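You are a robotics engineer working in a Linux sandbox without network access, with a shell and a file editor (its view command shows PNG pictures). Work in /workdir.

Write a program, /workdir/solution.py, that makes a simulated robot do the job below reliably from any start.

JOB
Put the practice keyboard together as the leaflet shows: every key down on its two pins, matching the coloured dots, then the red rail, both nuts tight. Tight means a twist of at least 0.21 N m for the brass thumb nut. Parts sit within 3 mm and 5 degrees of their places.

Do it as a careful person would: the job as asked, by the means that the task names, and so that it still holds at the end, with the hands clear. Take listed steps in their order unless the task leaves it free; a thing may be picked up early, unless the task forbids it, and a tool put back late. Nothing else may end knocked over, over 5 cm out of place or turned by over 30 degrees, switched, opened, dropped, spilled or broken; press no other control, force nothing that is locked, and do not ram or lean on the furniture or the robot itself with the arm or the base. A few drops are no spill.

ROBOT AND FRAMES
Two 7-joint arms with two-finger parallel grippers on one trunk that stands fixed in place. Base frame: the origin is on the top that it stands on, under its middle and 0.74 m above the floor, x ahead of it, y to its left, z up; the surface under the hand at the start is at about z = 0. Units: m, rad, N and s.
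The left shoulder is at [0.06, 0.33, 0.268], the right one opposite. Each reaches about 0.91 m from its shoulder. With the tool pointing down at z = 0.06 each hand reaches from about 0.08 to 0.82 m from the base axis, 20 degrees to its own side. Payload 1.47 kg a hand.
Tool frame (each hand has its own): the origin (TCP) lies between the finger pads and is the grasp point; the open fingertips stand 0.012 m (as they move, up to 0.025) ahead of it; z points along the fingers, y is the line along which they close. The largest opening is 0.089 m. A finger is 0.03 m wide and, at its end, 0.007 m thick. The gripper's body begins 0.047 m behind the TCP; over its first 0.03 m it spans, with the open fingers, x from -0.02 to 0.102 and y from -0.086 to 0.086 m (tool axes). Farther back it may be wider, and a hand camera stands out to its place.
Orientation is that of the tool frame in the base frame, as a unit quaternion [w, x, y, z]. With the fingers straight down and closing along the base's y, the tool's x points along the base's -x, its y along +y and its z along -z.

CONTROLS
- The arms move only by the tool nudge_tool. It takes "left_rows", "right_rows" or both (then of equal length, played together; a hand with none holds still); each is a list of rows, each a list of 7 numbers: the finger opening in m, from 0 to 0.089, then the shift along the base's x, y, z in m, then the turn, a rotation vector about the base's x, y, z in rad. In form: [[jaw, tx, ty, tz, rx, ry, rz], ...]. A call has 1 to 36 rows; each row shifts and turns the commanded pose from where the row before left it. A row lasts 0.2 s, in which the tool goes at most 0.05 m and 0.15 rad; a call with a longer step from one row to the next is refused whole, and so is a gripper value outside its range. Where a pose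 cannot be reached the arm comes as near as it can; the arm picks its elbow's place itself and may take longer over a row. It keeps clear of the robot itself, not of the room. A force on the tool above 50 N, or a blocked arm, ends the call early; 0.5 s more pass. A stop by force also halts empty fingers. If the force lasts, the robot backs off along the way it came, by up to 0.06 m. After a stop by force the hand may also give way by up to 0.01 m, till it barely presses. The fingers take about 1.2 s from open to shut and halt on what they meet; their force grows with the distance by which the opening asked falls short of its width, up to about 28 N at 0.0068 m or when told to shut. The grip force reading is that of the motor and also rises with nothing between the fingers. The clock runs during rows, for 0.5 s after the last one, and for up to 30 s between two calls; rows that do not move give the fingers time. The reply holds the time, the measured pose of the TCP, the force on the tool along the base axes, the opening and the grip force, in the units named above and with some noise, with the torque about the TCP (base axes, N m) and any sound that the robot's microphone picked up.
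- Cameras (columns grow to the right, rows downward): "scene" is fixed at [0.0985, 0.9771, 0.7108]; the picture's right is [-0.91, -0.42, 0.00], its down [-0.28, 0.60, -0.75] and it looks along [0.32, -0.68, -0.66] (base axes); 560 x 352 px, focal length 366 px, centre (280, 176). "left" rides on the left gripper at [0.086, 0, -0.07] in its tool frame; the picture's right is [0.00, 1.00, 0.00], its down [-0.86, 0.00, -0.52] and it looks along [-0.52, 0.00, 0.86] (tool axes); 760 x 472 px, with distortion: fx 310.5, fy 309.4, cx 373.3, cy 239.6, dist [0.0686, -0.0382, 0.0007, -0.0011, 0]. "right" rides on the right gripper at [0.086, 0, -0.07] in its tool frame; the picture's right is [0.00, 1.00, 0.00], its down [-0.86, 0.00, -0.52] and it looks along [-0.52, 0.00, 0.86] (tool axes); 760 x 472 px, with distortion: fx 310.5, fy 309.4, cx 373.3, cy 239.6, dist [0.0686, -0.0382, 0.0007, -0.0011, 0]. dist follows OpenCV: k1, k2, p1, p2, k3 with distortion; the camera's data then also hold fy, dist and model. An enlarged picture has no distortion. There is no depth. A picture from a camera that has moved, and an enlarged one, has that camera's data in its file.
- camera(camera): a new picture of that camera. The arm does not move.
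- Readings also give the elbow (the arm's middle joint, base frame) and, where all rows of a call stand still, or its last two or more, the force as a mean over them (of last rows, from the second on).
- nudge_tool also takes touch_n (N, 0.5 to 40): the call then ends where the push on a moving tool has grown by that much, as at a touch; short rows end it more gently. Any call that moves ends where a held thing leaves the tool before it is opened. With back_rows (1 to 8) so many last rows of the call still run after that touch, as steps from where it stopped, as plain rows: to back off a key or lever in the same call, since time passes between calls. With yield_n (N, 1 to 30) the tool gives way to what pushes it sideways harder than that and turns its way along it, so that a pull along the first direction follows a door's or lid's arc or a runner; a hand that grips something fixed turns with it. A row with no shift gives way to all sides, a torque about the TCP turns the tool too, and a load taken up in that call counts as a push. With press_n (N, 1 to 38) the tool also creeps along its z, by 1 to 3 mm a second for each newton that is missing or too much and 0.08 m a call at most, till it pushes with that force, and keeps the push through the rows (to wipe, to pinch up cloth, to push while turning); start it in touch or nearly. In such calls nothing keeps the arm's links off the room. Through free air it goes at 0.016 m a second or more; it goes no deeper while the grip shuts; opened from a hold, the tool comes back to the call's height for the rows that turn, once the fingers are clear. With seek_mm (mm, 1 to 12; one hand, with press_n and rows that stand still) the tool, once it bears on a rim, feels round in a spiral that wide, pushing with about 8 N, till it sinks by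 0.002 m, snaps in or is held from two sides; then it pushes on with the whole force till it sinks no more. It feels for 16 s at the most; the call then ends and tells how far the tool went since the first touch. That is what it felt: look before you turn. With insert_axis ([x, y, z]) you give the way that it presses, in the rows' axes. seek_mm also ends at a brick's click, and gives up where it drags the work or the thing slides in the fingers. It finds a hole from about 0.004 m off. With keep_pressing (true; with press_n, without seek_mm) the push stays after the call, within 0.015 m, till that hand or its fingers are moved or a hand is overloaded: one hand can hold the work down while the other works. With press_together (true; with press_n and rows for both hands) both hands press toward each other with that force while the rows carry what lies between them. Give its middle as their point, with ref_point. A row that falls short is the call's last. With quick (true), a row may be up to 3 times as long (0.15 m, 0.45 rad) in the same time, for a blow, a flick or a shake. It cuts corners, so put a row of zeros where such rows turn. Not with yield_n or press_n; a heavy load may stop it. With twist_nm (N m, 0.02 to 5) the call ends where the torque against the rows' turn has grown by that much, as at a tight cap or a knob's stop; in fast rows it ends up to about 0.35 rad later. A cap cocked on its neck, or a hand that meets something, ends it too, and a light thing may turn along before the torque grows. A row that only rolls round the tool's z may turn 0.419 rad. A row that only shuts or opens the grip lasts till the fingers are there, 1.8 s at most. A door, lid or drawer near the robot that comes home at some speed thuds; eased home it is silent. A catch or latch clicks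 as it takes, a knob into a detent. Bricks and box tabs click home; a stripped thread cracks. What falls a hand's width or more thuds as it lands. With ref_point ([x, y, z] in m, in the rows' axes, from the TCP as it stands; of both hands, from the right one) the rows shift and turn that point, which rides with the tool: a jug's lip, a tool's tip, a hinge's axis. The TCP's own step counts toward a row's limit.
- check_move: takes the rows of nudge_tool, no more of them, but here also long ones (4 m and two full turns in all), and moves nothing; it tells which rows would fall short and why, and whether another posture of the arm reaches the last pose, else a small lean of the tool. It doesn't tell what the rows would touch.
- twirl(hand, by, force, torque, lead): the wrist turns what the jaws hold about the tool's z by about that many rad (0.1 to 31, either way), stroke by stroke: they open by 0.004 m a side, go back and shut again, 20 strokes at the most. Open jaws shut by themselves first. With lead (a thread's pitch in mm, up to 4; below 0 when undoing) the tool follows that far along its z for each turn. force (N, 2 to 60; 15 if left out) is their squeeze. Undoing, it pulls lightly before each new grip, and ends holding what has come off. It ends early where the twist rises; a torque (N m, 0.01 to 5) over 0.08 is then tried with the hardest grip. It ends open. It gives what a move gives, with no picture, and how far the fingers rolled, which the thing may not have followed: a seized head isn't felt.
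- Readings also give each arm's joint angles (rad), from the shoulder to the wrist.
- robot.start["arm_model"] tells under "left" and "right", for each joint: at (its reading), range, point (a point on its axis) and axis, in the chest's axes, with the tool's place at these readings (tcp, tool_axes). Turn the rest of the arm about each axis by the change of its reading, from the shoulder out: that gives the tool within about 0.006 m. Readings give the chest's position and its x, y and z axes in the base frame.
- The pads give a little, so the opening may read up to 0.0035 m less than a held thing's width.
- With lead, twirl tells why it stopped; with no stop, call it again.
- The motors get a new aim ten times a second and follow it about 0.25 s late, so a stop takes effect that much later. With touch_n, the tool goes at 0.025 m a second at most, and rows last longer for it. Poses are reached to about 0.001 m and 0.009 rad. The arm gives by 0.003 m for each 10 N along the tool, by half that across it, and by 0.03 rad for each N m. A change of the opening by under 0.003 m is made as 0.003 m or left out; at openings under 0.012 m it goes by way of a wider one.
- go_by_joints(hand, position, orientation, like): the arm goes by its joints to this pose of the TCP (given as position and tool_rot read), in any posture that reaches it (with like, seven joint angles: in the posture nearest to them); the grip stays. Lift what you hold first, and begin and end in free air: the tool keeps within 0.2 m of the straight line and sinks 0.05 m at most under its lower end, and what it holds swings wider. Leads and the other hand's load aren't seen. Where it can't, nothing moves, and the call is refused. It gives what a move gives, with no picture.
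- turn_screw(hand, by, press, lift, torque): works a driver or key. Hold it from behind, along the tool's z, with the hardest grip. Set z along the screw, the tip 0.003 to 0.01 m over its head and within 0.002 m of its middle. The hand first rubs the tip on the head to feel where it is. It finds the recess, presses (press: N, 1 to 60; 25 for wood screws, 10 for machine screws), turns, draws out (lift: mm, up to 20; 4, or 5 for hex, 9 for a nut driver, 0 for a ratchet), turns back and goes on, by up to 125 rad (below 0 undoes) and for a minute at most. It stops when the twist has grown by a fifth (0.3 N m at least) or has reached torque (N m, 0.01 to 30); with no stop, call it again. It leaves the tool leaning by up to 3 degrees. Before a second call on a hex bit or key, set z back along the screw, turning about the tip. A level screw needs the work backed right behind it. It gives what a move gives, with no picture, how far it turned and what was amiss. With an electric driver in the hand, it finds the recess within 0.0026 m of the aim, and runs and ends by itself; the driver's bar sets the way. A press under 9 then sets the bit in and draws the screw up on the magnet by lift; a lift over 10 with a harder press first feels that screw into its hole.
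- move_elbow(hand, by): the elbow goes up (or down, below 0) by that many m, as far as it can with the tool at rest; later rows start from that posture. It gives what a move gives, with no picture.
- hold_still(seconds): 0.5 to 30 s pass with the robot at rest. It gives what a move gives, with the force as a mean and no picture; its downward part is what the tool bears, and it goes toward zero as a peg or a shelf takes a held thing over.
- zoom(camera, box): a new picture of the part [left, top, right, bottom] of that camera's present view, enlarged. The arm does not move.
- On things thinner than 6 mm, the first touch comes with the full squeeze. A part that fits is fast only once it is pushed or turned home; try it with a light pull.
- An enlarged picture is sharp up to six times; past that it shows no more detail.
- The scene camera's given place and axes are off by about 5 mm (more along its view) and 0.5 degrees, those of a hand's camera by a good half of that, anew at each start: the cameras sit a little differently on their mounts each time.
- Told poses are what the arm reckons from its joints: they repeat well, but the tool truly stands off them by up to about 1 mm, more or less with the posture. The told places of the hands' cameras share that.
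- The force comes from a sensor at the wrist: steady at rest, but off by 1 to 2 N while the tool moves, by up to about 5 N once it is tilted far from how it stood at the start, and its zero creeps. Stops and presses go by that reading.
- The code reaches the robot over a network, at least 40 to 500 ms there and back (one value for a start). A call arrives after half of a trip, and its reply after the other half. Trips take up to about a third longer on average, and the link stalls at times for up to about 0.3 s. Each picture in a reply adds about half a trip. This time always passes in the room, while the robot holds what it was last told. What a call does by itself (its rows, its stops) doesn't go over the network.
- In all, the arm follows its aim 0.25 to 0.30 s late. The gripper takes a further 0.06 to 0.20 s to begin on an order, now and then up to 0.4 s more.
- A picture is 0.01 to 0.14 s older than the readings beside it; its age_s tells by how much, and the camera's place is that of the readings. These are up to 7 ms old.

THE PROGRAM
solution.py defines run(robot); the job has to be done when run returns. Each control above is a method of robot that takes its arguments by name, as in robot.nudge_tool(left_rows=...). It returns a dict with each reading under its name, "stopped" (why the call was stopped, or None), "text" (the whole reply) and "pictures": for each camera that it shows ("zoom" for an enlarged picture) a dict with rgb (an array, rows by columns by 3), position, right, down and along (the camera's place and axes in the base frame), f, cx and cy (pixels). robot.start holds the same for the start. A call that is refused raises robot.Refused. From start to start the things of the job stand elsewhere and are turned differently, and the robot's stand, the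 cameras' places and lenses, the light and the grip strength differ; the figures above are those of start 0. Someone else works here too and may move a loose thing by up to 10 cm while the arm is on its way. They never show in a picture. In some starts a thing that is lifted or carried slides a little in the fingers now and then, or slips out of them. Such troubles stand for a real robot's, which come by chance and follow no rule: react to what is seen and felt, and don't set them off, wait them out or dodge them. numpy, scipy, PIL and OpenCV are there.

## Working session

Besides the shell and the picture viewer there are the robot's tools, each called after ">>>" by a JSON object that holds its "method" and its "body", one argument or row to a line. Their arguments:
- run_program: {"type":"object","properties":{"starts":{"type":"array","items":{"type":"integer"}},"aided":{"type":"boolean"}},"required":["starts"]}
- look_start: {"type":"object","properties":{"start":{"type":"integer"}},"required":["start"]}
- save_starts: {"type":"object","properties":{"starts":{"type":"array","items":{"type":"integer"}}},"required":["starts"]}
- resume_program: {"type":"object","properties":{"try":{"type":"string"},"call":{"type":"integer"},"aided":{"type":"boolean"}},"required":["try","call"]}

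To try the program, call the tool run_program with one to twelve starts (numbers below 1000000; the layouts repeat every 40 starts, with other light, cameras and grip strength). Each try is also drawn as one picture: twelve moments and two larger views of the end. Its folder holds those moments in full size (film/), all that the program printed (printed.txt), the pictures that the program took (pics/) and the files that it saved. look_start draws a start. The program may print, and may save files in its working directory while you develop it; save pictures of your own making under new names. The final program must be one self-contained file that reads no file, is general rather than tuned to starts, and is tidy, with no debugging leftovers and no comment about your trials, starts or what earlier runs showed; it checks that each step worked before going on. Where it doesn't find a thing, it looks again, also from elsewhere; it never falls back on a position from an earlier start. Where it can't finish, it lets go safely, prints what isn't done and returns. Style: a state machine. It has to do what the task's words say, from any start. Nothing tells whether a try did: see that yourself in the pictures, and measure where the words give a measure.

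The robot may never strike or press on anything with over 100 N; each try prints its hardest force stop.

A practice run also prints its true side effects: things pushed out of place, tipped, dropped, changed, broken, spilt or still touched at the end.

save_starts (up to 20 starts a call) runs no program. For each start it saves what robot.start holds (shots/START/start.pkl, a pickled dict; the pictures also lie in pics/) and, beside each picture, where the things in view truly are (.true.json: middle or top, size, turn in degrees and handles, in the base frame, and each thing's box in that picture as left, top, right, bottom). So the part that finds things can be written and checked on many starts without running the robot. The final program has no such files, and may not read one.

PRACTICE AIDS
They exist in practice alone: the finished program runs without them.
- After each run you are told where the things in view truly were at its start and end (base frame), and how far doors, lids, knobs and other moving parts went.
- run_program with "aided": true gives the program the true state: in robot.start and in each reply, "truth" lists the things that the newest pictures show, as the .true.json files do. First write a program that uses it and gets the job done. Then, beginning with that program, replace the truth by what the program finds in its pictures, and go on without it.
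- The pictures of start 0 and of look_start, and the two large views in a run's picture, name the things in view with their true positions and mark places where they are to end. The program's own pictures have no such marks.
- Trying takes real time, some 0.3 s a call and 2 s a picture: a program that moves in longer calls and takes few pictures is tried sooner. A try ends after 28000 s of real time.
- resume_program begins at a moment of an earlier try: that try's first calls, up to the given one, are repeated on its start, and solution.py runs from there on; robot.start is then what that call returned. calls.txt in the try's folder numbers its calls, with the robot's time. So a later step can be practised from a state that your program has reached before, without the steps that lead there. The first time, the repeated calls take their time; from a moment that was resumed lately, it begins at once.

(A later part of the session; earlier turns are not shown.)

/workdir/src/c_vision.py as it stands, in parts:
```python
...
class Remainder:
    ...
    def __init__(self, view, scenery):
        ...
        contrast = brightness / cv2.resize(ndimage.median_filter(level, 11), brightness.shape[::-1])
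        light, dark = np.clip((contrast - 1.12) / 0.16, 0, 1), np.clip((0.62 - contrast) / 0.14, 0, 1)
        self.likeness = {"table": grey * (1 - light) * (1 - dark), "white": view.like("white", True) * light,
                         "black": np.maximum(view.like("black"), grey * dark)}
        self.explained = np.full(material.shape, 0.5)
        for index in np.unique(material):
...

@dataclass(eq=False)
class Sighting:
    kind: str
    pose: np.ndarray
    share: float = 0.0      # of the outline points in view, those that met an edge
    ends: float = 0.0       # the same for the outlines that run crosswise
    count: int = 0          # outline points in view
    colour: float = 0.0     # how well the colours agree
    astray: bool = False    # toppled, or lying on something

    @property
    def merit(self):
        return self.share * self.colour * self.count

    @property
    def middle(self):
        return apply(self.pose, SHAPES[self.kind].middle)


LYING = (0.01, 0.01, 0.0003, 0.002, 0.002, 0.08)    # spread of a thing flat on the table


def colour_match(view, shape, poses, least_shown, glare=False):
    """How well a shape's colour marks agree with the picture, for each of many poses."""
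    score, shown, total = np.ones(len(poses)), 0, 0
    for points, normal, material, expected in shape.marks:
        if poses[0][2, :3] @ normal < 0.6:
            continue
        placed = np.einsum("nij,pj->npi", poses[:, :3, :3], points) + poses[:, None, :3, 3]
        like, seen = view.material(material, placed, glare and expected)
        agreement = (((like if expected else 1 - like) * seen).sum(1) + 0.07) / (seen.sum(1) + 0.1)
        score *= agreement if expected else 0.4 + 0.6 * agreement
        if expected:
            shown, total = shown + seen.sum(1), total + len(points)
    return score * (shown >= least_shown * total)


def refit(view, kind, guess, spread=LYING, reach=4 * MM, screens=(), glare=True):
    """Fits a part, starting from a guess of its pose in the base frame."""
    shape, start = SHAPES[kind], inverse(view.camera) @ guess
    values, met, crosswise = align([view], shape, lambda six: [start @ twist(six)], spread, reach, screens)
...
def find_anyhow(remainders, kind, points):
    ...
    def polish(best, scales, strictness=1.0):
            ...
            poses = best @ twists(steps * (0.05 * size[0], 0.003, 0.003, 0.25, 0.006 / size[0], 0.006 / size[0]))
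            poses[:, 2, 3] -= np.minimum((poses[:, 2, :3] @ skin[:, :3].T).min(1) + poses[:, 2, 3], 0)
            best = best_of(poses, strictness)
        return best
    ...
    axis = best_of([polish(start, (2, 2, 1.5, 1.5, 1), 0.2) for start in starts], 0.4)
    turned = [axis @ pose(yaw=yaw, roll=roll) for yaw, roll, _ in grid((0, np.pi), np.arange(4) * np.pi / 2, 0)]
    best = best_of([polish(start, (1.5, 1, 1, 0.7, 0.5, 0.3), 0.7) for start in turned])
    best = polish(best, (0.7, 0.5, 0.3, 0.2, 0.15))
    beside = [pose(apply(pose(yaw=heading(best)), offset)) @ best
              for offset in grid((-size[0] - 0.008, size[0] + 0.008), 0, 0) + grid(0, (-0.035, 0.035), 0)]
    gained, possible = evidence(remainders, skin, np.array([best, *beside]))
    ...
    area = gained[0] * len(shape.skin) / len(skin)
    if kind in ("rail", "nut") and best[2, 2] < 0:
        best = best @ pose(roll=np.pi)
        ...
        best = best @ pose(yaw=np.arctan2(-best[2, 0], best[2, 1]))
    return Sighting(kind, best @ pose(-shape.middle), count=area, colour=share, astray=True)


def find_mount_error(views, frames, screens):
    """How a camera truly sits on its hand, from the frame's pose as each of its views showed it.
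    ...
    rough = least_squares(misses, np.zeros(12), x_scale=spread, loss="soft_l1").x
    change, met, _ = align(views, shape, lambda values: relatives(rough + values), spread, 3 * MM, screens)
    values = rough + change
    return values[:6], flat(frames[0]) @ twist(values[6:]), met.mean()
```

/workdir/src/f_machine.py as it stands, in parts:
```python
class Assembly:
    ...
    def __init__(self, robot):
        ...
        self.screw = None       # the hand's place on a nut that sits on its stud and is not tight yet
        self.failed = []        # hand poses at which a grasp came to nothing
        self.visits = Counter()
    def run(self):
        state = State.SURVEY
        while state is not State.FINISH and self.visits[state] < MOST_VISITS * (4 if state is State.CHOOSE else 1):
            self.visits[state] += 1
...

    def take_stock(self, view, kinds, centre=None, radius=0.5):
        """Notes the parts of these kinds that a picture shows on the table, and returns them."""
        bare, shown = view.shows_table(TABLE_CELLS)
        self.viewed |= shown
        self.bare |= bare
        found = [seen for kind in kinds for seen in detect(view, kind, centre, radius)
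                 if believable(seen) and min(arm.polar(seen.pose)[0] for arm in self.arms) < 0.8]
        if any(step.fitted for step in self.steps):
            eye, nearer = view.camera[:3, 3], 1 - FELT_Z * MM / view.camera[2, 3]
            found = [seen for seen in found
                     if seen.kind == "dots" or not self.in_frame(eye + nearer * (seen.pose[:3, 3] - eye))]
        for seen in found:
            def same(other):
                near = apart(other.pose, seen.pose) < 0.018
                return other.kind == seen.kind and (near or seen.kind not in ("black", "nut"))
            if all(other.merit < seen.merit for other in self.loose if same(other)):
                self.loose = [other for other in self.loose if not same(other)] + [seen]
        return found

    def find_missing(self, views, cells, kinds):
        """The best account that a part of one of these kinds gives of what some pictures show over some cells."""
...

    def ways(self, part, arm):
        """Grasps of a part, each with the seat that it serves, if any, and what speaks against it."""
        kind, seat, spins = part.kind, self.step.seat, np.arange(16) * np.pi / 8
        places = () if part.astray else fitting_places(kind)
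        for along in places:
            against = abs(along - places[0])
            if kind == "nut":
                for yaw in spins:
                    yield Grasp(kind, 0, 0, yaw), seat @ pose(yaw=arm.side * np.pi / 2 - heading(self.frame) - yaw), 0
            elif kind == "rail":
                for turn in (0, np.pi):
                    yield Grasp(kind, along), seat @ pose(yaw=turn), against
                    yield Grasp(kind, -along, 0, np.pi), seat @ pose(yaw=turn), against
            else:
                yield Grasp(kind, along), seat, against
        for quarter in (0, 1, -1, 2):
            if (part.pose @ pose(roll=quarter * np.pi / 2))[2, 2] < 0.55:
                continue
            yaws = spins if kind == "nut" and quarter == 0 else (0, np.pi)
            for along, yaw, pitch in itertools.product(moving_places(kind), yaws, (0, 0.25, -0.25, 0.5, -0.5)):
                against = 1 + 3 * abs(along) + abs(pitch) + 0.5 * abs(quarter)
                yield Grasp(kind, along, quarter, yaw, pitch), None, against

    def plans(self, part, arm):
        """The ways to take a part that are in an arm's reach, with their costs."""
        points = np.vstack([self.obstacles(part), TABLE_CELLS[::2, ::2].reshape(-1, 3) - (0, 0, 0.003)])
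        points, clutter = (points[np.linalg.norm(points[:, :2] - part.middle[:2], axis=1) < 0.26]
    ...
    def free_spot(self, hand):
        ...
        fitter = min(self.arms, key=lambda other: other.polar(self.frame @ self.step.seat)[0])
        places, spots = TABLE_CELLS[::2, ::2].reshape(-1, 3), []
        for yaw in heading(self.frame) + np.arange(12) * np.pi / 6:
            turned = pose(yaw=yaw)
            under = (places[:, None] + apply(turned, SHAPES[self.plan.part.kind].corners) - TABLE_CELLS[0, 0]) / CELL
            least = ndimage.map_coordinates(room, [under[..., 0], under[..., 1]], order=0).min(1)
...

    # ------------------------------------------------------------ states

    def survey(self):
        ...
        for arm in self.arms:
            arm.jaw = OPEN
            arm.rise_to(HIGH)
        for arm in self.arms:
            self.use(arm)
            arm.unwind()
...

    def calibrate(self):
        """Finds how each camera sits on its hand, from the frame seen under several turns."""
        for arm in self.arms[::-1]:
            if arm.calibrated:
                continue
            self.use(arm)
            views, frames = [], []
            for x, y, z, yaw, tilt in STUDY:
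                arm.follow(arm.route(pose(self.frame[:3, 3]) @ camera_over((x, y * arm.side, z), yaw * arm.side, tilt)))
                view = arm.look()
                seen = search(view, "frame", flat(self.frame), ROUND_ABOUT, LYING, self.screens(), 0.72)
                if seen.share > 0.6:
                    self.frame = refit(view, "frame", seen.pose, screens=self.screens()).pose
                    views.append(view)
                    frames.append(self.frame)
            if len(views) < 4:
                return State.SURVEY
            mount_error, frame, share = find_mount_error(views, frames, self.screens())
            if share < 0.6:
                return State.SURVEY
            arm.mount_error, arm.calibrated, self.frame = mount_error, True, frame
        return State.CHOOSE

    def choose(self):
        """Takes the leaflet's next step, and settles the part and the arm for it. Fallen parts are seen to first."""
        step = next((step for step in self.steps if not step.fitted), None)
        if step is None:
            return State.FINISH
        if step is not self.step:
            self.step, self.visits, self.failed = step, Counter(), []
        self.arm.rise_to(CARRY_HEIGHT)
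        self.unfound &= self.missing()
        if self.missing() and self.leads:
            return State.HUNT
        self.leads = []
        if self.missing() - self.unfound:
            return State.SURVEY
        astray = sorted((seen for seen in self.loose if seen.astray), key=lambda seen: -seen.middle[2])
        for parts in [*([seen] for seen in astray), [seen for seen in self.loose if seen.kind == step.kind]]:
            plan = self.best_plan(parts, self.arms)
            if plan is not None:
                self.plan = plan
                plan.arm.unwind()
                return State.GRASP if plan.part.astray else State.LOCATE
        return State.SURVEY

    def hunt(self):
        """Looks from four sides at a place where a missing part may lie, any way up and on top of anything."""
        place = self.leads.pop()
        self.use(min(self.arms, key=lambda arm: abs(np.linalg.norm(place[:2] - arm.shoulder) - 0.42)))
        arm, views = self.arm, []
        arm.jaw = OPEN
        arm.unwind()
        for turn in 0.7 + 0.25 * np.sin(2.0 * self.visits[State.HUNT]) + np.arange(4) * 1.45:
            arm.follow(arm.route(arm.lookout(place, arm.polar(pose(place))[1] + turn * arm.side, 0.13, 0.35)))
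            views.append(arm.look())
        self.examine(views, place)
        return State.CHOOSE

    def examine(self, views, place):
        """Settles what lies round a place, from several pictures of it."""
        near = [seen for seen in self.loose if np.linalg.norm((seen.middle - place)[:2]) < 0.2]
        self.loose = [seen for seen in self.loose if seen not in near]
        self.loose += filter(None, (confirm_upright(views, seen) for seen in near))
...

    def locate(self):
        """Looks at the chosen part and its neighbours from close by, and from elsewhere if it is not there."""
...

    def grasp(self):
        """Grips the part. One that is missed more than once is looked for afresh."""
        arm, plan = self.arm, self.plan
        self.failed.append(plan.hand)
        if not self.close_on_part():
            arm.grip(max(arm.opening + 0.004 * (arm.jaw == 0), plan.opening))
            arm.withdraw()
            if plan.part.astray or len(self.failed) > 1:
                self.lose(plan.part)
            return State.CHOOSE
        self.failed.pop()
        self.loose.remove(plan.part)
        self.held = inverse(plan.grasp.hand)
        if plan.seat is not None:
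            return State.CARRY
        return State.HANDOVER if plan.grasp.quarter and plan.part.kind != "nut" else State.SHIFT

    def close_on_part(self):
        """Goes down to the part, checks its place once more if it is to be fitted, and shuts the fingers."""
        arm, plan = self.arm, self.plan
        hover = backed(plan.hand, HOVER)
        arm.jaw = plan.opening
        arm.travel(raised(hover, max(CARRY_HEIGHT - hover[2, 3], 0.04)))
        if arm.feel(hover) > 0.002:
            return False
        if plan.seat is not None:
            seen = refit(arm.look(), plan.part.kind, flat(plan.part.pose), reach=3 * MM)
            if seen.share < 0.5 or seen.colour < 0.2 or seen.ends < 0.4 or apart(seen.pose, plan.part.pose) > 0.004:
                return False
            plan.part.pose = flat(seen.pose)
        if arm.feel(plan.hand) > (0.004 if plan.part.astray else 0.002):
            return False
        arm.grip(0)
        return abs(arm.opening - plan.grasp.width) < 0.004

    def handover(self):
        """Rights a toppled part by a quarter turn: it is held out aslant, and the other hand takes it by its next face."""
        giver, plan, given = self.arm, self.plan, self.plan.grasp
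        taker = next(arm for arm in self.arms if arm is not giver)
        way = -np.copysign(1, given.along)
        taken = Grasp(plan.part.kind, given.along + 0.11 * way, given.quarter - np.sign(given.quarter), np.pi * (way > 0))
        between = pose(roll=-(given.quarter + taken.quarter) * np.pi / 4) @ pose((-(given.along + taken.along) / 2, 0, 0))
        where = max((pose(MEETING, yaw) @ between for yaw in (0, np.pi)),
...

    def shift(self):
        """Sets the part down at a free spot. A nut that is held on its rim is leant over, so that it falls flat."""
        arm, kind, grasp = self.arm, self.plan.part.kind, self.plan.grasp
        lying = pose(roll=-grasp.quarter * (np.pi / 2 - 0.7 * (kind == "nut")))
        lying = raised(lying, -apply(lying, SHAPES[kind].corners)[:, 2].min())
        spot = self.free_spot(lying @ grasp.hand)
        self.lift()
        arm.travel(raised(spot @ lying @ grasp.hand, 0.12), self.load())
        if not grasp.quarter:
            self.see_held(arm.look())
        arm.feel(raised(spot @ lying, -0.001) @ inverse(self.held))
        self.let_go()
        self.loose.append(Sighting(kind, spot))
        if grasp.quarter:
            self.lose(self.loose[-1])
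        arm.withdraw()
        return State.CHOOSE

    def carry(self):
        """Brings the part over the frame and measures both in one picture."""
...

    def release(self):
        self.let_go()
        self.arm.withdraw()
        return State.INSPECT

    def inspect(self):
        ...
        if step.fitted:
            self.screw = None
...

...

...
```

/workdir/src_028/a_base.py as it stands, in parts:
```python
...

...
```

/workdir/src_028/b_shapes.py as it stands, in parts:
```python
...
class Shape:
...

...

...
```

View /workdir/v/a.png

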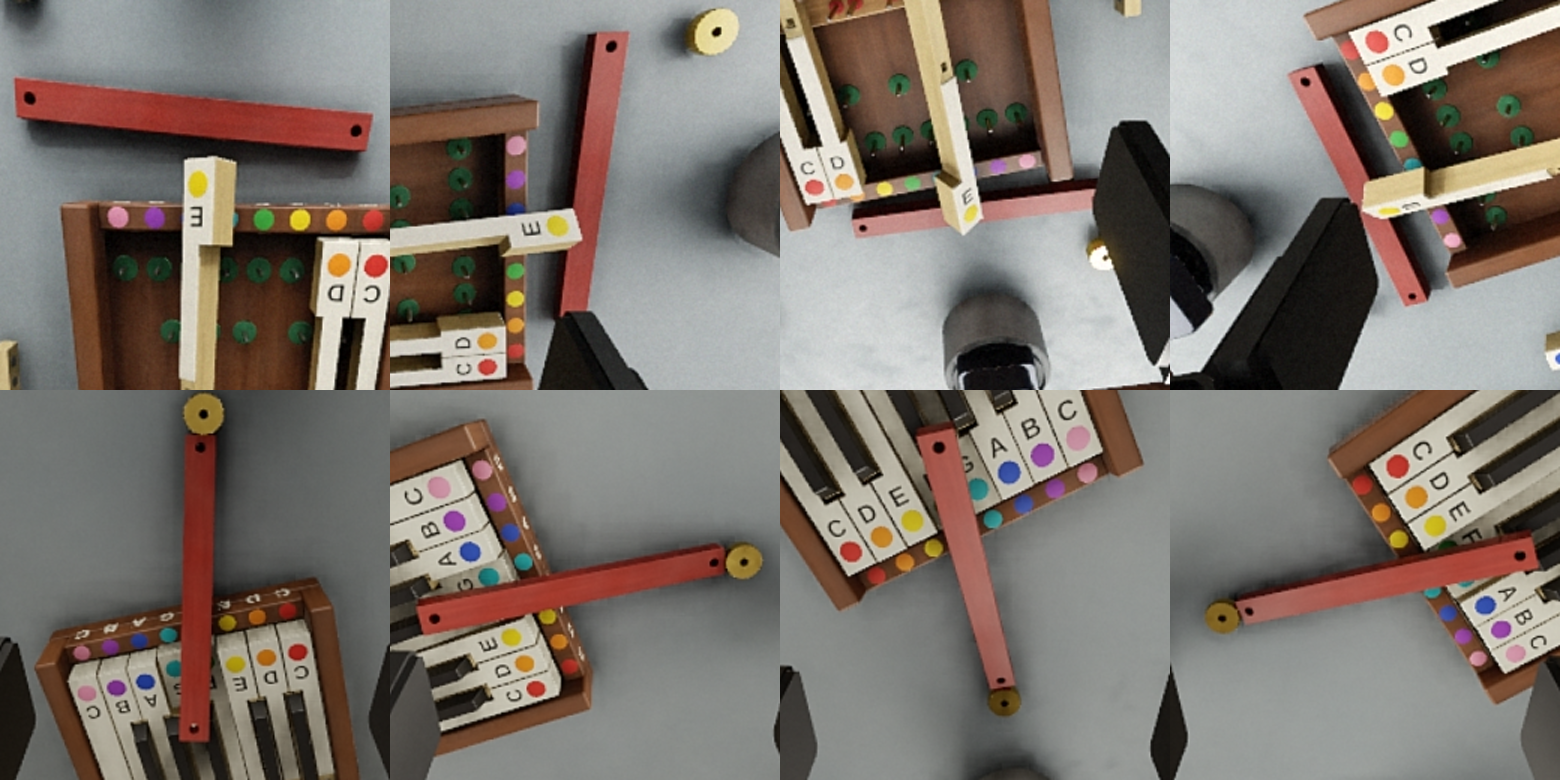

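```bash
cd /workdir && python3 - <<'EOF'
from ed import F
with F('src/a_base.py') as f:
    f.rep('from dataclasses import dataclass\n','from dataclasses import dataclass, field\n')
with F('src/b_shapes.py') as f:
    f.rep('''    def paint(self,''','''    def cylinder(self, radius, z0, z1, bare_from, material):
        """An upright cylinder; its lower and upper faces are covered inside the two radii `bare_from`."""
        for long, short in ((1, 0.3), (0.71, 0.71), (0.3, 1)):
            self.boxes.append(MM * np.array([(-long * radius, -short * radius, z0), (long * radius, short * radius, z1)]))
        self.corners = np.vstack([self.corners, MM * ring(radius, z0), MM * ring(radius, z1)])
        count = 4 * int(radius)
        rows = [np.c_[MM * ring(radius, z, count), ring(1, 0, count)] for z in np.arange(z0 + 1, z1, 2)]
        for z, way, inner in zip((z0, z1), (-1, 1), bare_from):
            rows += [(x * MM, y * MM, z * MM, 0, 0, way) for x, y, _ in grid(*[np.arange(-20, 21, 1.8)] * 2, 0)
                     if inner < np.hypot(x, y) < radius]
        rows = np.vstack(rows)
        self.skin = np.vstack([self.skin, np.c_[rows, np.full(len(rows), MATERIAL_NAMES.index(material))]])

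    def paint(self,''')
    f.rep('''    shape.box(-113, 113, -11, 11, 0, 14, "rail")
''','''    shape.box(-113, 113, -11, 11, 0, 14, "rail")
    for x in (-STUD_Y, STUD_Y):
        shape.paint(x - 3.2, x + 3.2, -3, 3, -1, 15, "black")
''')
    f.cut('def nut_shape():','SHAPES = {','''def nut_shape():
    """A knurled wheel that stands on a hub."""
    shape = Shape()
    shape.disc(0, 0, 16, WHEEL_RADIUS, "brass", 32)
    shape.disc(0, 0, 16, 3.1, "any", 12)
    shape.mark(ring(9, 16), "brass")
    shape.mark(ring(27, 16), "brass", expected=False)
    shape.mark([(0, 0, 16)], "brass", expected=False)
    shape.cylinder(WHEEL_RADIUS, 6, 16, (7, 3), "brass")
    shape.cylinder(7, 0, 6, (3, 7), "brass")
    return shape


''')
    f.rep('''STUD_X, STUD_Y, STUD_TIP_Z = 82.0, 105.0, 83.0
''','''STUD_X, STUD_Y, STUD_TIP_Z = 82.0, 105.0, 83.0
WHEEL_RADIUS = 13.7
''')
with F('src/c_vision.py') as f:
    f.rep('''        light, dark = np.clip((contrast - 1.12) / 0.16, 0, 1), np.clip((0.62 - contrast) / 0.14, 0, 1)
        self.likeness = {"table": grey * (1 - light) * (1 - dark), "white": view.like("white", True) * light,
                         "black": np.maximum(view.like("black"), grey * dark)}
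''','''        light, dark = np.clip((contrast - 1.08) / 0.14, 0, 1), np.clip((0.62 - contrast) / 0.14, 0, 1)
        self.likeness = {"table": grey * (1 - light) * (1 - dark), "white": view.like("white", True) * light,
                         "black": np.maximum(view.like("black"), grey * dark),
                         "brass": np.maximum(view.like("shaded brass"), view.like("glint")),
                         "rail": np.maximum(view.like("shaded rail"), 0.85 * view.like("rail", True))}
''')
    f.cut('''    turned = [axis @ pose(yaw=yaw, roll=roll)''','''    best = best_of([polish(start, (1.5''','''    turned = [axis @ pose(yaw=yaw, roll=roll) for yaw, roll, _ in grid((0, np.pi), np.arange(4) * np.pi / 2, 0)]
    if kind == "nut":
        tilts = grid(np.arange(6) * np.pi / 3, (0.7, np.pi / 2), 0) + grid(0, (0, np.pi), 0)
        turned = [pose(axis[:3, 3], *angles) for angles in tilts]
''')
    f.cut('''    if kind in ("rail", "nut") and best[2, 2] < 0:''','''    return Sighting(kind, best @''','''    if kind == "rail" and best[2, 2] < 0:
        best = best @ pose(roll=np.pi)
    if kind == "nut":
        best = pose(best[:3, 3], np.arctan2(best[1, 2], best[0, 2]), np.arccos(np.clip(best[2, 2], -1, 1)))
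''')
with F('src/b_shapes.py') as f:
    f.rep('''    "rail": ((45, 200), (0.68, 1.5), (-0.05, 0.36)),
''','''    "shaded brass": ((30, 300), (0.0, 0.62), (0.6, 9)),
    "glint": ((190, 300), (-0.03, 0.2), (0.15, 9)),
    "rail": ((45, 200), (0.68, 1.5), (-0.05, 0.36)),
    "shaded rail": ((20, 200), (0.62, 2.5), (-0.1, 0.4)),
''')
with F('src/d_arm.py') as f:
    f.cut('    def unwind(self','    def polar(self','''    def unwind(self, load=()):
        """Takes the arm back to its usual posture, if its shoulder has wound up over many moves."""
        joints = self.reading("joint angles")
        if abs(joints[0] - USUAL_JOINTS[0]) < 1.3 and abs(joints[2]) < 1.15:
            return
        wrist = np.clip(self.polar(self.aim)[2], 0.5, 5)
        usual = self.from_polar((0.29, -0.3 * self.side, wrist, HIGH, 0, 0))
        self.rise_to(HIGH - 0.1)
        self.follow(self.route(usual, load))
        turn = np.roll(Rotation.from_matrix((usual @ TOOL_TO_HAND)[:3, :3]).as_quat(), 1)
        self.reply = self.robot.go_by_joints(hand=self.name, position=usual[:3, 3].tolist(), orientation=turn.tolist(),
                                             like=[*USUAL_JOINTS, float(wrist - np.pi)])
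        self.aim = self.hand

''')
    f.rep('USUAL_JOINTS = [0.6, -0.6, -0.2, 2.3, -0.1, 1.4, -2.4]','USUAL_JOINTS = [0.6, -0.6, -0.2, 2.3, -0.1, 1.4]    # all but the last')
    f.rep('far=np.inf','far=1.0')
    f.rep('''        if abs(joints[0]''','''        if abs(joints[0]''')
    f.rep('''        self.rise_to(HIGH - 0.1)
        self.follow(self.route(usual, load))''','''        self.follow(self.line(self.drawn_in(raised(self.aim, max(HIGH - 0.1 - self.aim[2, 3], 0)))))
        self.follow(self.route(usual, load))''')
with F('src/e_job.py') as f:
    f.cut('class Grasp:','def gripper_clearance','''@dataclass
class Grasp:
    """A way to hold a part."""
    hand: np.ndarray        # in the part's own frame
    width: float
    lying: np.ndarray       # how the part is turned when this hand sets it down
    along: float = 0.0
    quarter: int = 0


def side_grasp(kind, along, quarter=0, yaw=0.0, pitch=0.0):
    """The grasp at a place along a part, from above its top or some quarter turns round its length."""
    face, skin = pose(roll=quarter * np.pi / 2), SHAPES[kind].skin[:, :3]
    section = apply(inverse(face), skin[np.abs(skin[:, 0] - along) < 0.016])
    (_, left, bottom), (_, right, top) = section.min(0), section.max(0)
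    depth = {"rail": 0.009, "nut": 0.011}.get(kind, 0.008)
    tips = bottom + np.clip(top - bottom - depth, 0.003 + 0.015 * abs(np.sin(pitch)), 0.012)
    hand = backed(face @ pose((along, (left + right) / 2, tips), yaw, pitch), fingertip(right - left))
    return Grasp(hand, right - left, inverse(face), along, quarter)


def turning_grasps(nut):
    """Grasps across the wheel of a nut that lies at a pose, each with what speaks against it.

    The hand leans one way as it takes the nut and the other way as it sets it down, and so
    turns it toward upright. It may lean less toward its camera's side than away from it.
    """
    tilt, width = np.arccos(np.clip(nut[2, 2], -1, 1)), 2 * WHEEL_RADIUS * MM
    ground = apply(nut, SHAPES["nut"].skin[:, :3])[:, 2].min()
    wheel = apply(nut, (0, 0, 0.011))
    wheel[2] = max(wheel[2], ground + 0.008)
    yaws = np.arange(16) * np.pi / 8 if np.sin(tilt) < 0.3 else [np.arctan2(nut[1, 2], nut[0, 2])]
    for yaw, (flip, back, forth), off in itertools.product(yaws, ((0, -0.52, 0.78), (np.pi, -0.78, 0.52)), range(-9, 10, 3)):
        for lean in np.linspace(back, forth, 6):
            tips = pose(wheel, yaw, lean) @ pose((-off * MM, 0, -0.0035))
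            if apply(tips, grid((-0.015, 0.015), 0, 0))[:, 2].min() > ground + 0.001:
                left = max(tilt - (lean - back), 0)
                hand = inverse(nut) @ backed(tips @ pose(yaw=flip), fingertip(width))
                lying = pose(pitch=left - tilt) @ pose(yaw=-yaw) @ pose(-nut[:3, 3]) @ nut
                yield Grasp(hand, width, lying), 2 * left + 0.02 * abs(off)


''')
    f.rep('''LOOKOUTS = [(0.17, 0.08, -0.3), (0.42, 0.13, 0.0), (0.40, 0.53, 0.7), (0.14, 0.66, 1.6)]''','''LOOKOUTS = [(0.42, 0.13, 0.0), (0.18, 0.09, -0.5), (0.27, 0.28, 0.0), (0.26, 0.47, 0.65), (0.33, 0.5, 1.5)]''')
    f.rep('''    SURVEY = auto()
    CALIBRATE = auto()
''','''    ORIENT = auto()
    CALIBRATE = auto()
    SURVEY = auto()
''')
    f.rep('BORNE_OUT = 0.2 ','BORNE_OUT = 0.15')
    f.rep('''    if part.pose[2, 2] < 0.95 or''','''    if part.pose[2, 2] < 0.93 or''')
with F('src/a_base.py') as f:
    f.rep('from dataclasses import dataclass, field\n','from dataclasses import dataclass\n')
with F('src/f_machine.py') as f:
    f.rep('''        self.failed = []   ''','''        self.placed = False     # whether the step's part has been let go in its seat and awaits its check
        self.failed = []   ''')
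    f.rep('''        state = State.SURVEY
        while''','''        state = State.ORIENT
        while''')
    f.cut('    def take_stock(','    def find_missing(','''    def take_stock(self, view, kinds, centre=None, radius=0.5):
        """Notes the parts of these kinds that a picture shows on the table, and returns them."""
        bare, shown = view.shows_table(TABLE_CELLS)
        self.viewed |= shown
        self.bare |= bare
        eye, nearer = view.camera[:3, 3], 1 - FELT_Z * MM / view.camera[2, 3]
        found = [seen for kind in kinds for seen in detect(view, kind, centre, radius)
                 if believable(seen) and min(arm.polar(seen.pose)[0] for arm in self.arms) < 0.8
                 and not (self.screens() and self.in_frame(eye + nearer * (seen.pose[:3, 3] - eye)))]
        for seen in found:
            def same(other):
                near = apart(other.pose, seen.pose) < 0.018
                return other.kind == seen.kind and (near or seen.kind not in ("black", "nut"))
            if all(other.merit < seen.merit for other in self.loose if same(other)):
                self.loose = [other for other in self.loose if not same(other)] + [seen]
        return found

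''')
    f.cut('    def ways(','    def plans(','''    def ways(self, part, arm):
        """Grasps of a part, each with the seat that it serves, if any, and what speaks against it."""
        kind, seat = part.kind, self.step.seat
        places = () if part.astray else fitting_places(kind)
        for along in places:
            against = abs(along - places[0])
            if kind == "nut":
                for yaw in np.arange(16) * np.pi / 8:
                    yield side_grasp(kind, 0, 0, yaw), seat @ pose(yaw=arm.side * np.pi / 2 - heading(self.frame) - yaw), 0
            elif kind == "rail":
                for turn in (0, np.pi):
                    yield side_grasp(kind, along), seat @ pose(yaw=turn), against
                    yield side_grasp(kind, -along, 0, np.pi), seat @ pose(yaw=turn), against
            else:
                yield side_grasp(kind, along), seat, against
        if kind == "nut":
            yield from ((grasp, None, 1 + against) for grasp, against in turning_grasps(part.pose))
            return
        for quarter in (0, 1, -1, 2):
            if (part.pose @ pose(roll=quarter * np.pi / 2))[2, 2] < 0.55:
                continue
            for along, yaw, pitch in itertools.product(moving_places(kind), (0, np.pi), (0, 0.25, -0.25, 0.5, -0.5)):
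                against = 1 + 3 * abs(along) + abs(pitch) + 0.5 * abs(quarter)
                yield side_grasp(kind, along, quarter, yaw, pitch), None, against

''')
    f.rep('''        places, spots = TABLE_CELLS[::2, ::2].reshape(-1, 3), []
''','''        places, spots = TABLE_CELLS[::2, ::2].reshape(-1, 3), []
        gripper = apply(hand, MM * np.array(grid((-112, -70), (-25, 25), 63) + grid((-15, 15), (-30, 30), -25)))
        outline = np.vstack([SHAPES[self.plan.part.kind].corners, gripper[gripper[:, 2] < 0.09]])
''')
    f.rep('apply(turned, SHAPES[self.plan.part.kind].corners)','apply(turned, outline)')
    f.cut('''    # ------------------------------------------------------------ states''','    def calibrate(','''    def panorama(self):
        """Yields pictures of the whole table, each time from slightly different places."""
        aside = 0.03 * np.sin(2.0 * (self.visits[State.ORIENT] + self.visits[State.SURVEY] - 1))
        for arm in self.arms:
            arm.jaw = OPEN
            arm.rise_to(HIGH)
        for arm in sorted(self.arms, key=lambda arm: arm is not self.arm):
            self.use(arm)
            arm.unwind()
            for x, y, yaw in LOOKOUTS:
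                arm.follow(arm.route(camera_over((x + abs(aside), (y + aside) * arm.side, 0.46), yaw * arm.side, 0.3)))
                yield arm.look()

    def circle(self, place, back, height):
        """Pictures of a place from four sides."""
        self.use(min(self.arms, key=lambda arm: abs(np.linalg.norm(place[:2] - arm.shoulder) - 0.42)))
        arm, views = self.arm, []
        arm.jaw = OPEN
        arm.unwind()
        turns = 0.7 + 0.25 * np.sin(2.0 * self.visits[State.HUNT]) + np.arange(4) * 1.45
        for turn in turns[::-1] if arm.polar(arm.aim)[2] > np.pi else turns:
            arm.follow(arm.route(arm.lookout(place, arm.polar(pose(place))[1] + turn * arm.side, back, height)))
            views.append(arm.look())
        return views

    def examine(self, views, place):
        """Settles what lies round a place, from several pictures of it."""
        near = [seen for seen in self.loose if np.linalg.norm((seen.middle - place)[:2]) < 0.2]
        self.loose = [seen for seen in self.loose if seen not in near]
        self.loose += filter(None, (confirm_upright(views, seen) for seen in near))
        cells = np.linalg.norm((TABLE_CELLS - place)[..., :2], axis=-1) < 0.22
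        while self.missing():
            seen = self.find_missing(views, cells, self.missing())
            if seen.colour < BORNE_OUT or seen.count < 0.07 * len(SHAPES[seen.kind].skin):
                break
            self.loose.append(confirm_upright(views, seen) or seen)

    # ------------------------------------------------------------ states

    def orient(self):
        """Looks for the frame, by its row of coloured dots."""
        for view in self.panorama():
            for seen in filter(believable, detect(view, "dots")):
                self.frame = flat(seen.pose)
                return State.CALIBRATE
        return State.ORIENT

''')
    f.cut('    def calibrate(','    def choose(','''    def calibrate(self):
        """Finds how each camera sits on its hand, from the frame seen under several turns."""
        for arm in self.arms:
            if arm.calibrated:
                continue
            self.use(arm)
            arm.unwind()
            views, frames = [], []
            for x, y, z, yaw, tilt in STUDY:
                arm.follow(arm.route(pose(self.frame[:3, 3]) @ camera_over((x, y * arm.side, z), yaw * arm.side, tilt)))
                view = arm.look()
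                seen = search(view, "frame", flat(self.frame), ROUND_ABOUT, LYING, enough=0.72)
                if seen.share > 0.6:
                    self.frame = refit(view, "frame", seen.pose).pose
                    views.append(view)
                    frames.append(self.frame)
            if len(views) < 4:
                return State.ORIENT
            mount_error, frame, share = find_mount_error(views, frames)
            if share < 0.6:
                return State.ORIENT
            arm.mount_error, arm.calibrated, self.frame = mount_error, True, frame
        return State.SURVEY

    def survey(self):
        """Looks over the whole table for the loose parts."""
        self.loose, views = [], []
        for view in self.panorama():
            views.append(view)
            self.take_stock(view, self.needed())
        found, self.loose = sorted(self.loose, key=lambda seen: -seen.share * seen.colour), []
        for seen in found:
            if self.missing()[seen.kind]:
                self.loose.append(seen)
        if self.field is None:
            self.map_table()
        self.unfound = self.missing()
        traces = [self.find_missing(views, self.viewed, [kind]) for kind in self.unfound]
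        self.leads = [trace.middle for trace in traces if trace.count > 0]
        return State.CHOOSE

''')
    f.cut('    def hunt(','    def locate(','''    def hunt(self):
        """Looks round a place where a missing part may lie, any way up and on top of anything.

        A fallen part that is found off the pictures' middle, or is small, gets a second and closer look.
        """
        place = self.leads.pop()
        views = self.circle(place, 0.13, 0.35)
        self.examine(views, place)
        for seen in self.loose:
            off = np.linalg.norm((seen.middle - place)[:2])
            if seen.astray and off < 0.3 and (off > 0.07 or seen.kind == "nut"):
                closer = self.circle(seen.middle, *((0.11, 0.24) if seen.kind == "nut" else (0.13, 0.33)))
                self.examine(views + closer, seen.middle)
                break
        return State.CHOOSE

''')
    f.cut('    def grasp(self)','    def handover(','''    def grasp(self):
        """Grips the part. One that is missed more than once is looked for afresh."""
        arm, plan = self.arm, self.plan
        arm.unwind()
        self.failed.append(plan.hand)
        holding = self.close_on_part() and 0.008 < arm.opening < plan.opening - 0.002
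        as_planned = abs(arm.opening - plan.grasp.width) < 0.004
        if not holding or not (as_planned or plan.part.astray):
            arm.grip(max(arm.opening + 0.004 * (arm.jaw == 0), plan.opening))
            arm.withdraw()
            if plan.part.astray or len(self.failed) > 1:
                self.lose(plan.part)
            return State.CHOOSE
        self.failed.pop()
        self.loose.remove(plan.part)
        self.held = inverse(plan.grasp.hand)
        if plan.seat is not None:
            return State.CARRY
        return State.HANDOVER if plan.grasp.quarter and as_planned else State.SHIFT

    def close_on_part(self):
        """Goes down to the part, checks its place once more if it is to be fitted, and shuts the fingers."""
        arm, plan = self.arm, self.plan
        hover = backed(plan.hand, HOVER)
        arm.jaw = plan.opening
        arm.travel(raised(hover, max(CARRY_HEIGHT - hover[2, 3], 0.04)))
        if arm.feel(hover) > 0.002:
            return False
        if plan.seat is not None:
            seen = refit(arm.look(), plan.part.kind, flat(plan.part.pose), reach=3 * MM)
            if seen.share < 0.5 or seen.colour < 0.2 or seen.ends < 0.4 or apart(seen.pose, plan.part.pose) > 0.004:
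                return False
            plan.part.pose = flat(seen.pose)
        if arm.feel(plan.hand) > (0.004 if plan.part.astray else 0.002):
            return False
        arm.grip(0)
        return True

''')
    f.rep('''0.008 < arm.opening < plan.opening - 0.002''','''arm.opening > 0.008''')
    f.rep('''        taken = Grasp(plan.part.kind, given.along + 0.11 * way, given.quarter - np.sign(given.quarter), np.pi * (way > 0))
''','''        quarter = given.quarter - np.sign(given.quarter)
        taken = side_grasp(plan.part.kind, given.along + 0.11 * way, quarter, np.pi * (way > 0))
''')
    f.cut('    def shift(self)','    def carry(','''    def shift(self):
        """Sets the part down at a free spot. Unless it is then sure to stand upright, it is looked for afresh."""
        arm, kind, grasp = self.arm, self.plan.part.kind, self.plan.grasp
        lying = raised(grasp.lying, -apply(grasp.lying, SHAPES[kind].skin[:, :3])[:, 2].min())
        spot = self.free_spot(lying @ grasp.hand)
        self.lift()
        arm.travel(raised(spot @ lying @ grasp.hand, 0.12), self.load())
        sure = lying[2, 2] > 0.99 and abs(arm.opening - grasp.width) < 0.004
        sure = sure and not (kind == "nut" and self.plan.part.astray) and self.see_held(arm.look())
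        arm.feel(raised(spot @ lying, -0.001) @ inverse(self.held))
        self.let_go()
        self.loose.append(Sighting(kind, spot))
        if not sure:
            self.lose(self.loose[-1])
        arm.withdraw()
        return State.CHOOSE

''')
    f.rep('''    def release(self):
        self.let_go()
''','''    def release(self):
        self.placed = True
        self.let_go()
''')
    f.rep('''off.max() < 0.003
        if step.fitted:
            self.screw = None
            return State.CHOOSE
        if again < 2:
            return State.INSPECT
        self.leads.append(seat[:3, 3])
''','''(off < (0.003, 0.003, 0.0045)).all()
        if again < 2 and not step.fitted:
            return State.INSPECT
        self.placed = False
        if step.fitted:
            self.screw = None
            return State.CHOOSE
        self.leads.append(seat[:3, 3])
''')
    f.rep('''        if self.screw is not None:
            return State.TIGHTEN
        return State.CHOOSE if all(arm.calibrated for arm in self.arms) else State.SURVEY
''','''        if self.placed:
            return State.INSPECT
        if self.screw is not None:
            return State.TIGHTEN
        if not all(arm.calibrated for arm in self.arms):
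            return State.ORIENT
        return State.SURVEY if self.field is None else State.CHOOSE
''')
    f.rep('''                plan.arm.unwind()
''','')
    f.rep('''        arm.jaw = OPEN
        self.loose.remove(expected)
''','''        arm.jaw = OPEN
        arm.unwind()
        self.loose.remove(expected)
''')
with F('src/c_vision.py') as f:
    f.rep('def find_mount_error(views, frames, screens):','def find_mount_error(views, frames):')
    f.rep('spread, 3 * MM, screens)\n    values = rough','spread, 3 * MM)\n    values = rough')
with F('src/e_job.py') as f:
    f.rep('''    return np.zeros(1) if kind == "nut" else np.linspace(''','''    return np.linspace(''')
    f.rep('"""Where along a part it can be gripped just to move it."""','"""Where along a key or the rail it can be gripped just to move it."""')
with F('t21.py') as f:
    f.rep('''    for f in P[3:3+nviews]: A.take_stock(view(f),['dots',*A.needed()])
''','''    A.frame=np.eye(4)
    for f in P[3:3+nviews]: A.take_stock(view(f),['dots',*A.needed()])
''')
EOF
python3 t21.py 028_start2:183,282 028_start3:116,219,346 028_start8:283,488,591,613,644,663 028_start0:777,805,948
```

```text
start2 183 lead [0.39 0.14] {'G': 1, 'B': 1} -> {'B': 1} astray [] 10s
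      G [391. 140.  15.] [ 1. -2. -4.] 0.27 689
      B [391. 146.  12.] [ 2. -0.  2.] 0.20 521
      B [362. -37.  11.] [ 97.   0. 178.] -0.56 -243
start2 282 lead [ 0.46 -0.1 ] {'A': 1} -> {} astray ['A'] 5s
      A [ 450. -160.   55.] [-75.  19.  13.] 0.42 1010
start3 116 lead [0.33 0.01] {'E': 1} -> {} astray ['E', 'rail'] 10s
      E [321.   7.  63.] [ 1. -7. 37.] 0.55 1522
      rail [164.  -5.  12.] [-92.   0.  83.] 0.31 475
      rail [163.  -8.  12.] [-92.  -0. -88.] 0.40 623
start3 219 lead [ 0.34 -0.31] {'F': 1} -> {} astray [] 5s
      F [ 337. -299.   12.] [-0.  0. -3.] 0.28 735
start3 346 lead [ 0.39 -0.21] {'A': 1} -> {} astray [] 5s
      A [ 387. -213.   12.] [-0. -0.  5.] 0.28 720
start8 283 lead [0.42 0.2 ] {'B': 1} -> {} astray ['B', 'top C'] 10s
      B [405. 209.  32.] [-2.  1.  0.] 0.52 1361
      top C [390. 196.  21.] [ 10.  -4. -22.] 0.36 1228
      top C [388. 200.  14.] [10. -1. -4.] 0.31 784
start8 488 lead [ 0.42 -0.05] {'black': 1} -> {} astray ['black'] 5s
      black [403. -71.  59.] [-12.   4. 112.] 0.43 856
start8 591 lead [ 0.23 -0.08] {'rail': 1} -> {} astray ['rail'] 5s
      rail [247. -87.  36.] [-16. -14.   9.] 0.55 1222
start8 613 lead [ 0.24 -0.09] {'rail': 1} -> {} astray ['rail'] 5s
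      rail [244. -84.  36.] [163.  15.   4.] 0.46 1009
start8 644 lead [ 0.25 -0.08] {'rail': 1} -> {} astray ['rail'] 6s
      rail [239. -91.  37.] [ -9. -16.   3.] 0.41 919
start8 663 lead [ 0.24 -0.09] {'rail': 1} -> {} astray ['rail'] 6s
      rail [237. -87.  37.] [170.  15.   4.] 0.50 1097
start0 777 lead [0.5  0.19] {'nut': 1} -> {} astray ['nut'] 5s
      nut [503. 218.  16.] [ 51.  56. 180.] 0.61 120
start0 805 lead [0.5  0.22] {'nut': 1} -> {} astray ['nut'] 5s
      nut [501. 219.  12.] [ 75.  23. 180.] 0.46 150
start0 948 lead [0.5  0.22] {'nut': 1} -> {} astray ['nut'] 5s
      nut [500. 219.  13.] [-91.  68.  -0.] 0.54 112
```

```bash
cd /workdir && python3 - <<'EOF'
from ed import F
with F('src/c_vision.py') as f:
    f.rep('''            poses[:, 2, 3] -= np.minimum((poses[:, 2, :3] @ skin[:, :3].T).min(1) + poses[:, 2, 3], 0)
''','''            lowest = (poses[:, 2, :3] @ skin[:, :3].T).min(1) + poses[:, 2, 3]
            poses[:, 2, 3] -= lowest * (lowest < 0.012)     # it rests on the table, unless it lies on something
''')
with F('src/e_job.py') as f:
    f.cut('def confirm_upright(','def on_cells','''def confirm_upright(views, part):
    """The part as the best of some pictures shows it standing on the table, if one does."""
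    middle, upright = SHAPES[part.kind].middle, part.pose[2, 2] > 0.9 or part.kind == "rail"
    if not upright or part.middle[2] > middle[2] + 0.007:
        return None
    guess = pose((*part.middle[:2], 0), heading(part.pose)) @ pose((-middle[0], -middle[1], 0))
    fits = [refit(view, part.kind, guess, reach=7 * MM) for view in views]
    fits = [seen for seen in fits if believable(seen) and seen.share > (0.85 if part.astray else 0.7)]
    return max(fits, key=lambda seen: seen.merit, default=None)


''')
EOF
cat > t22.py <<'EOF'
from t21 import *
ims=[]; F,_=foreign('028_start0')
for call in (777,805):
    A,views,H=load('028_start0',call); A.foreign=F; sc=A.scenery()
    for k,v in enumerate(views):
        r=S.Remainder(v,sc); g=r.like(S.MATERIAL_NAMES.index('brass'))-r.explained; g[r.depth+.008<S.apply(S.inverse(v.camera),(.5,.216,.012))[2]]=0
        u=v.pixels(S.apply(S.inverse(v.camera),(.5,.216,.012))).astype(int); g=g[u[1]-25:u[1]+25,u[0]-25:u[0]+25]
        ims.append(cv2.resize((np.clip(np.dstack([0*g,2*g,-g]),0,1)*255).astype(np.uint8),None,fx=5,fy=5,interpolation=0))
mont(ims,4,'v/b.png')
EOF
python3 t22.py; python3 t21.py 028_start3:116 028_start8:283,488,591 028_start0:777,805,948
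```

```text
start3 116 lead [0.33 0.01] {'E': 1} -> {} astray ['E'] 8s
      E [321.   7.  63.] [ 1. -7. 37.] 0.55 1522
      rail [161.  -6.   7.] [88. -0. -1.] 0.23 501
      rail [161.  -6.   8.] [88. -0.  1.] 0.33 650
start8 283 lead [0.42 0.2 ] {'B': 1} -> {} astray ['B', 'top C'] 11s
      B [403. 209.  24.] [-2.  6.  0.] 0.47 1249
      top C [387. 198.  17.] [ 9. -3. -8.] 0.41 1376
      top C [387. 201.  11.] [11. -0. -1.] 0.33 863
start8 488 lead [ 0.42 -0.05] {'black': 1} -> {} astray ['black'] 5s
      black [403. -71.  59.] [-12.   4. 112.] 0.43 856
start8 591 lead [ 0.23 -0.08] {'rail': 1} -> {} astray ['rail'] 5s
      rail [245. -87.  36.] [-16. -14.  -8.] 0.55 1226
start0 777 lead [0.5  0.19] {'nut': 1} -> {} astray ['nut'] 6s
      nut [500. 220.  11.] [ 96.  18. 180.] 0.48 113
start0 805 lead [0.5  0.22] {'nut': 1} -> {} astray ['nut'] 6s
      nut [500. 217.  11.] [  93.   18. -180.] 0.49 152
start0 948 lead [0.5  0.22] {'nut': 1} -> {} astray ['nut'] 5s
      nut [499. 219.  12.] [-89.  64.  -0.] 0.53 118
```

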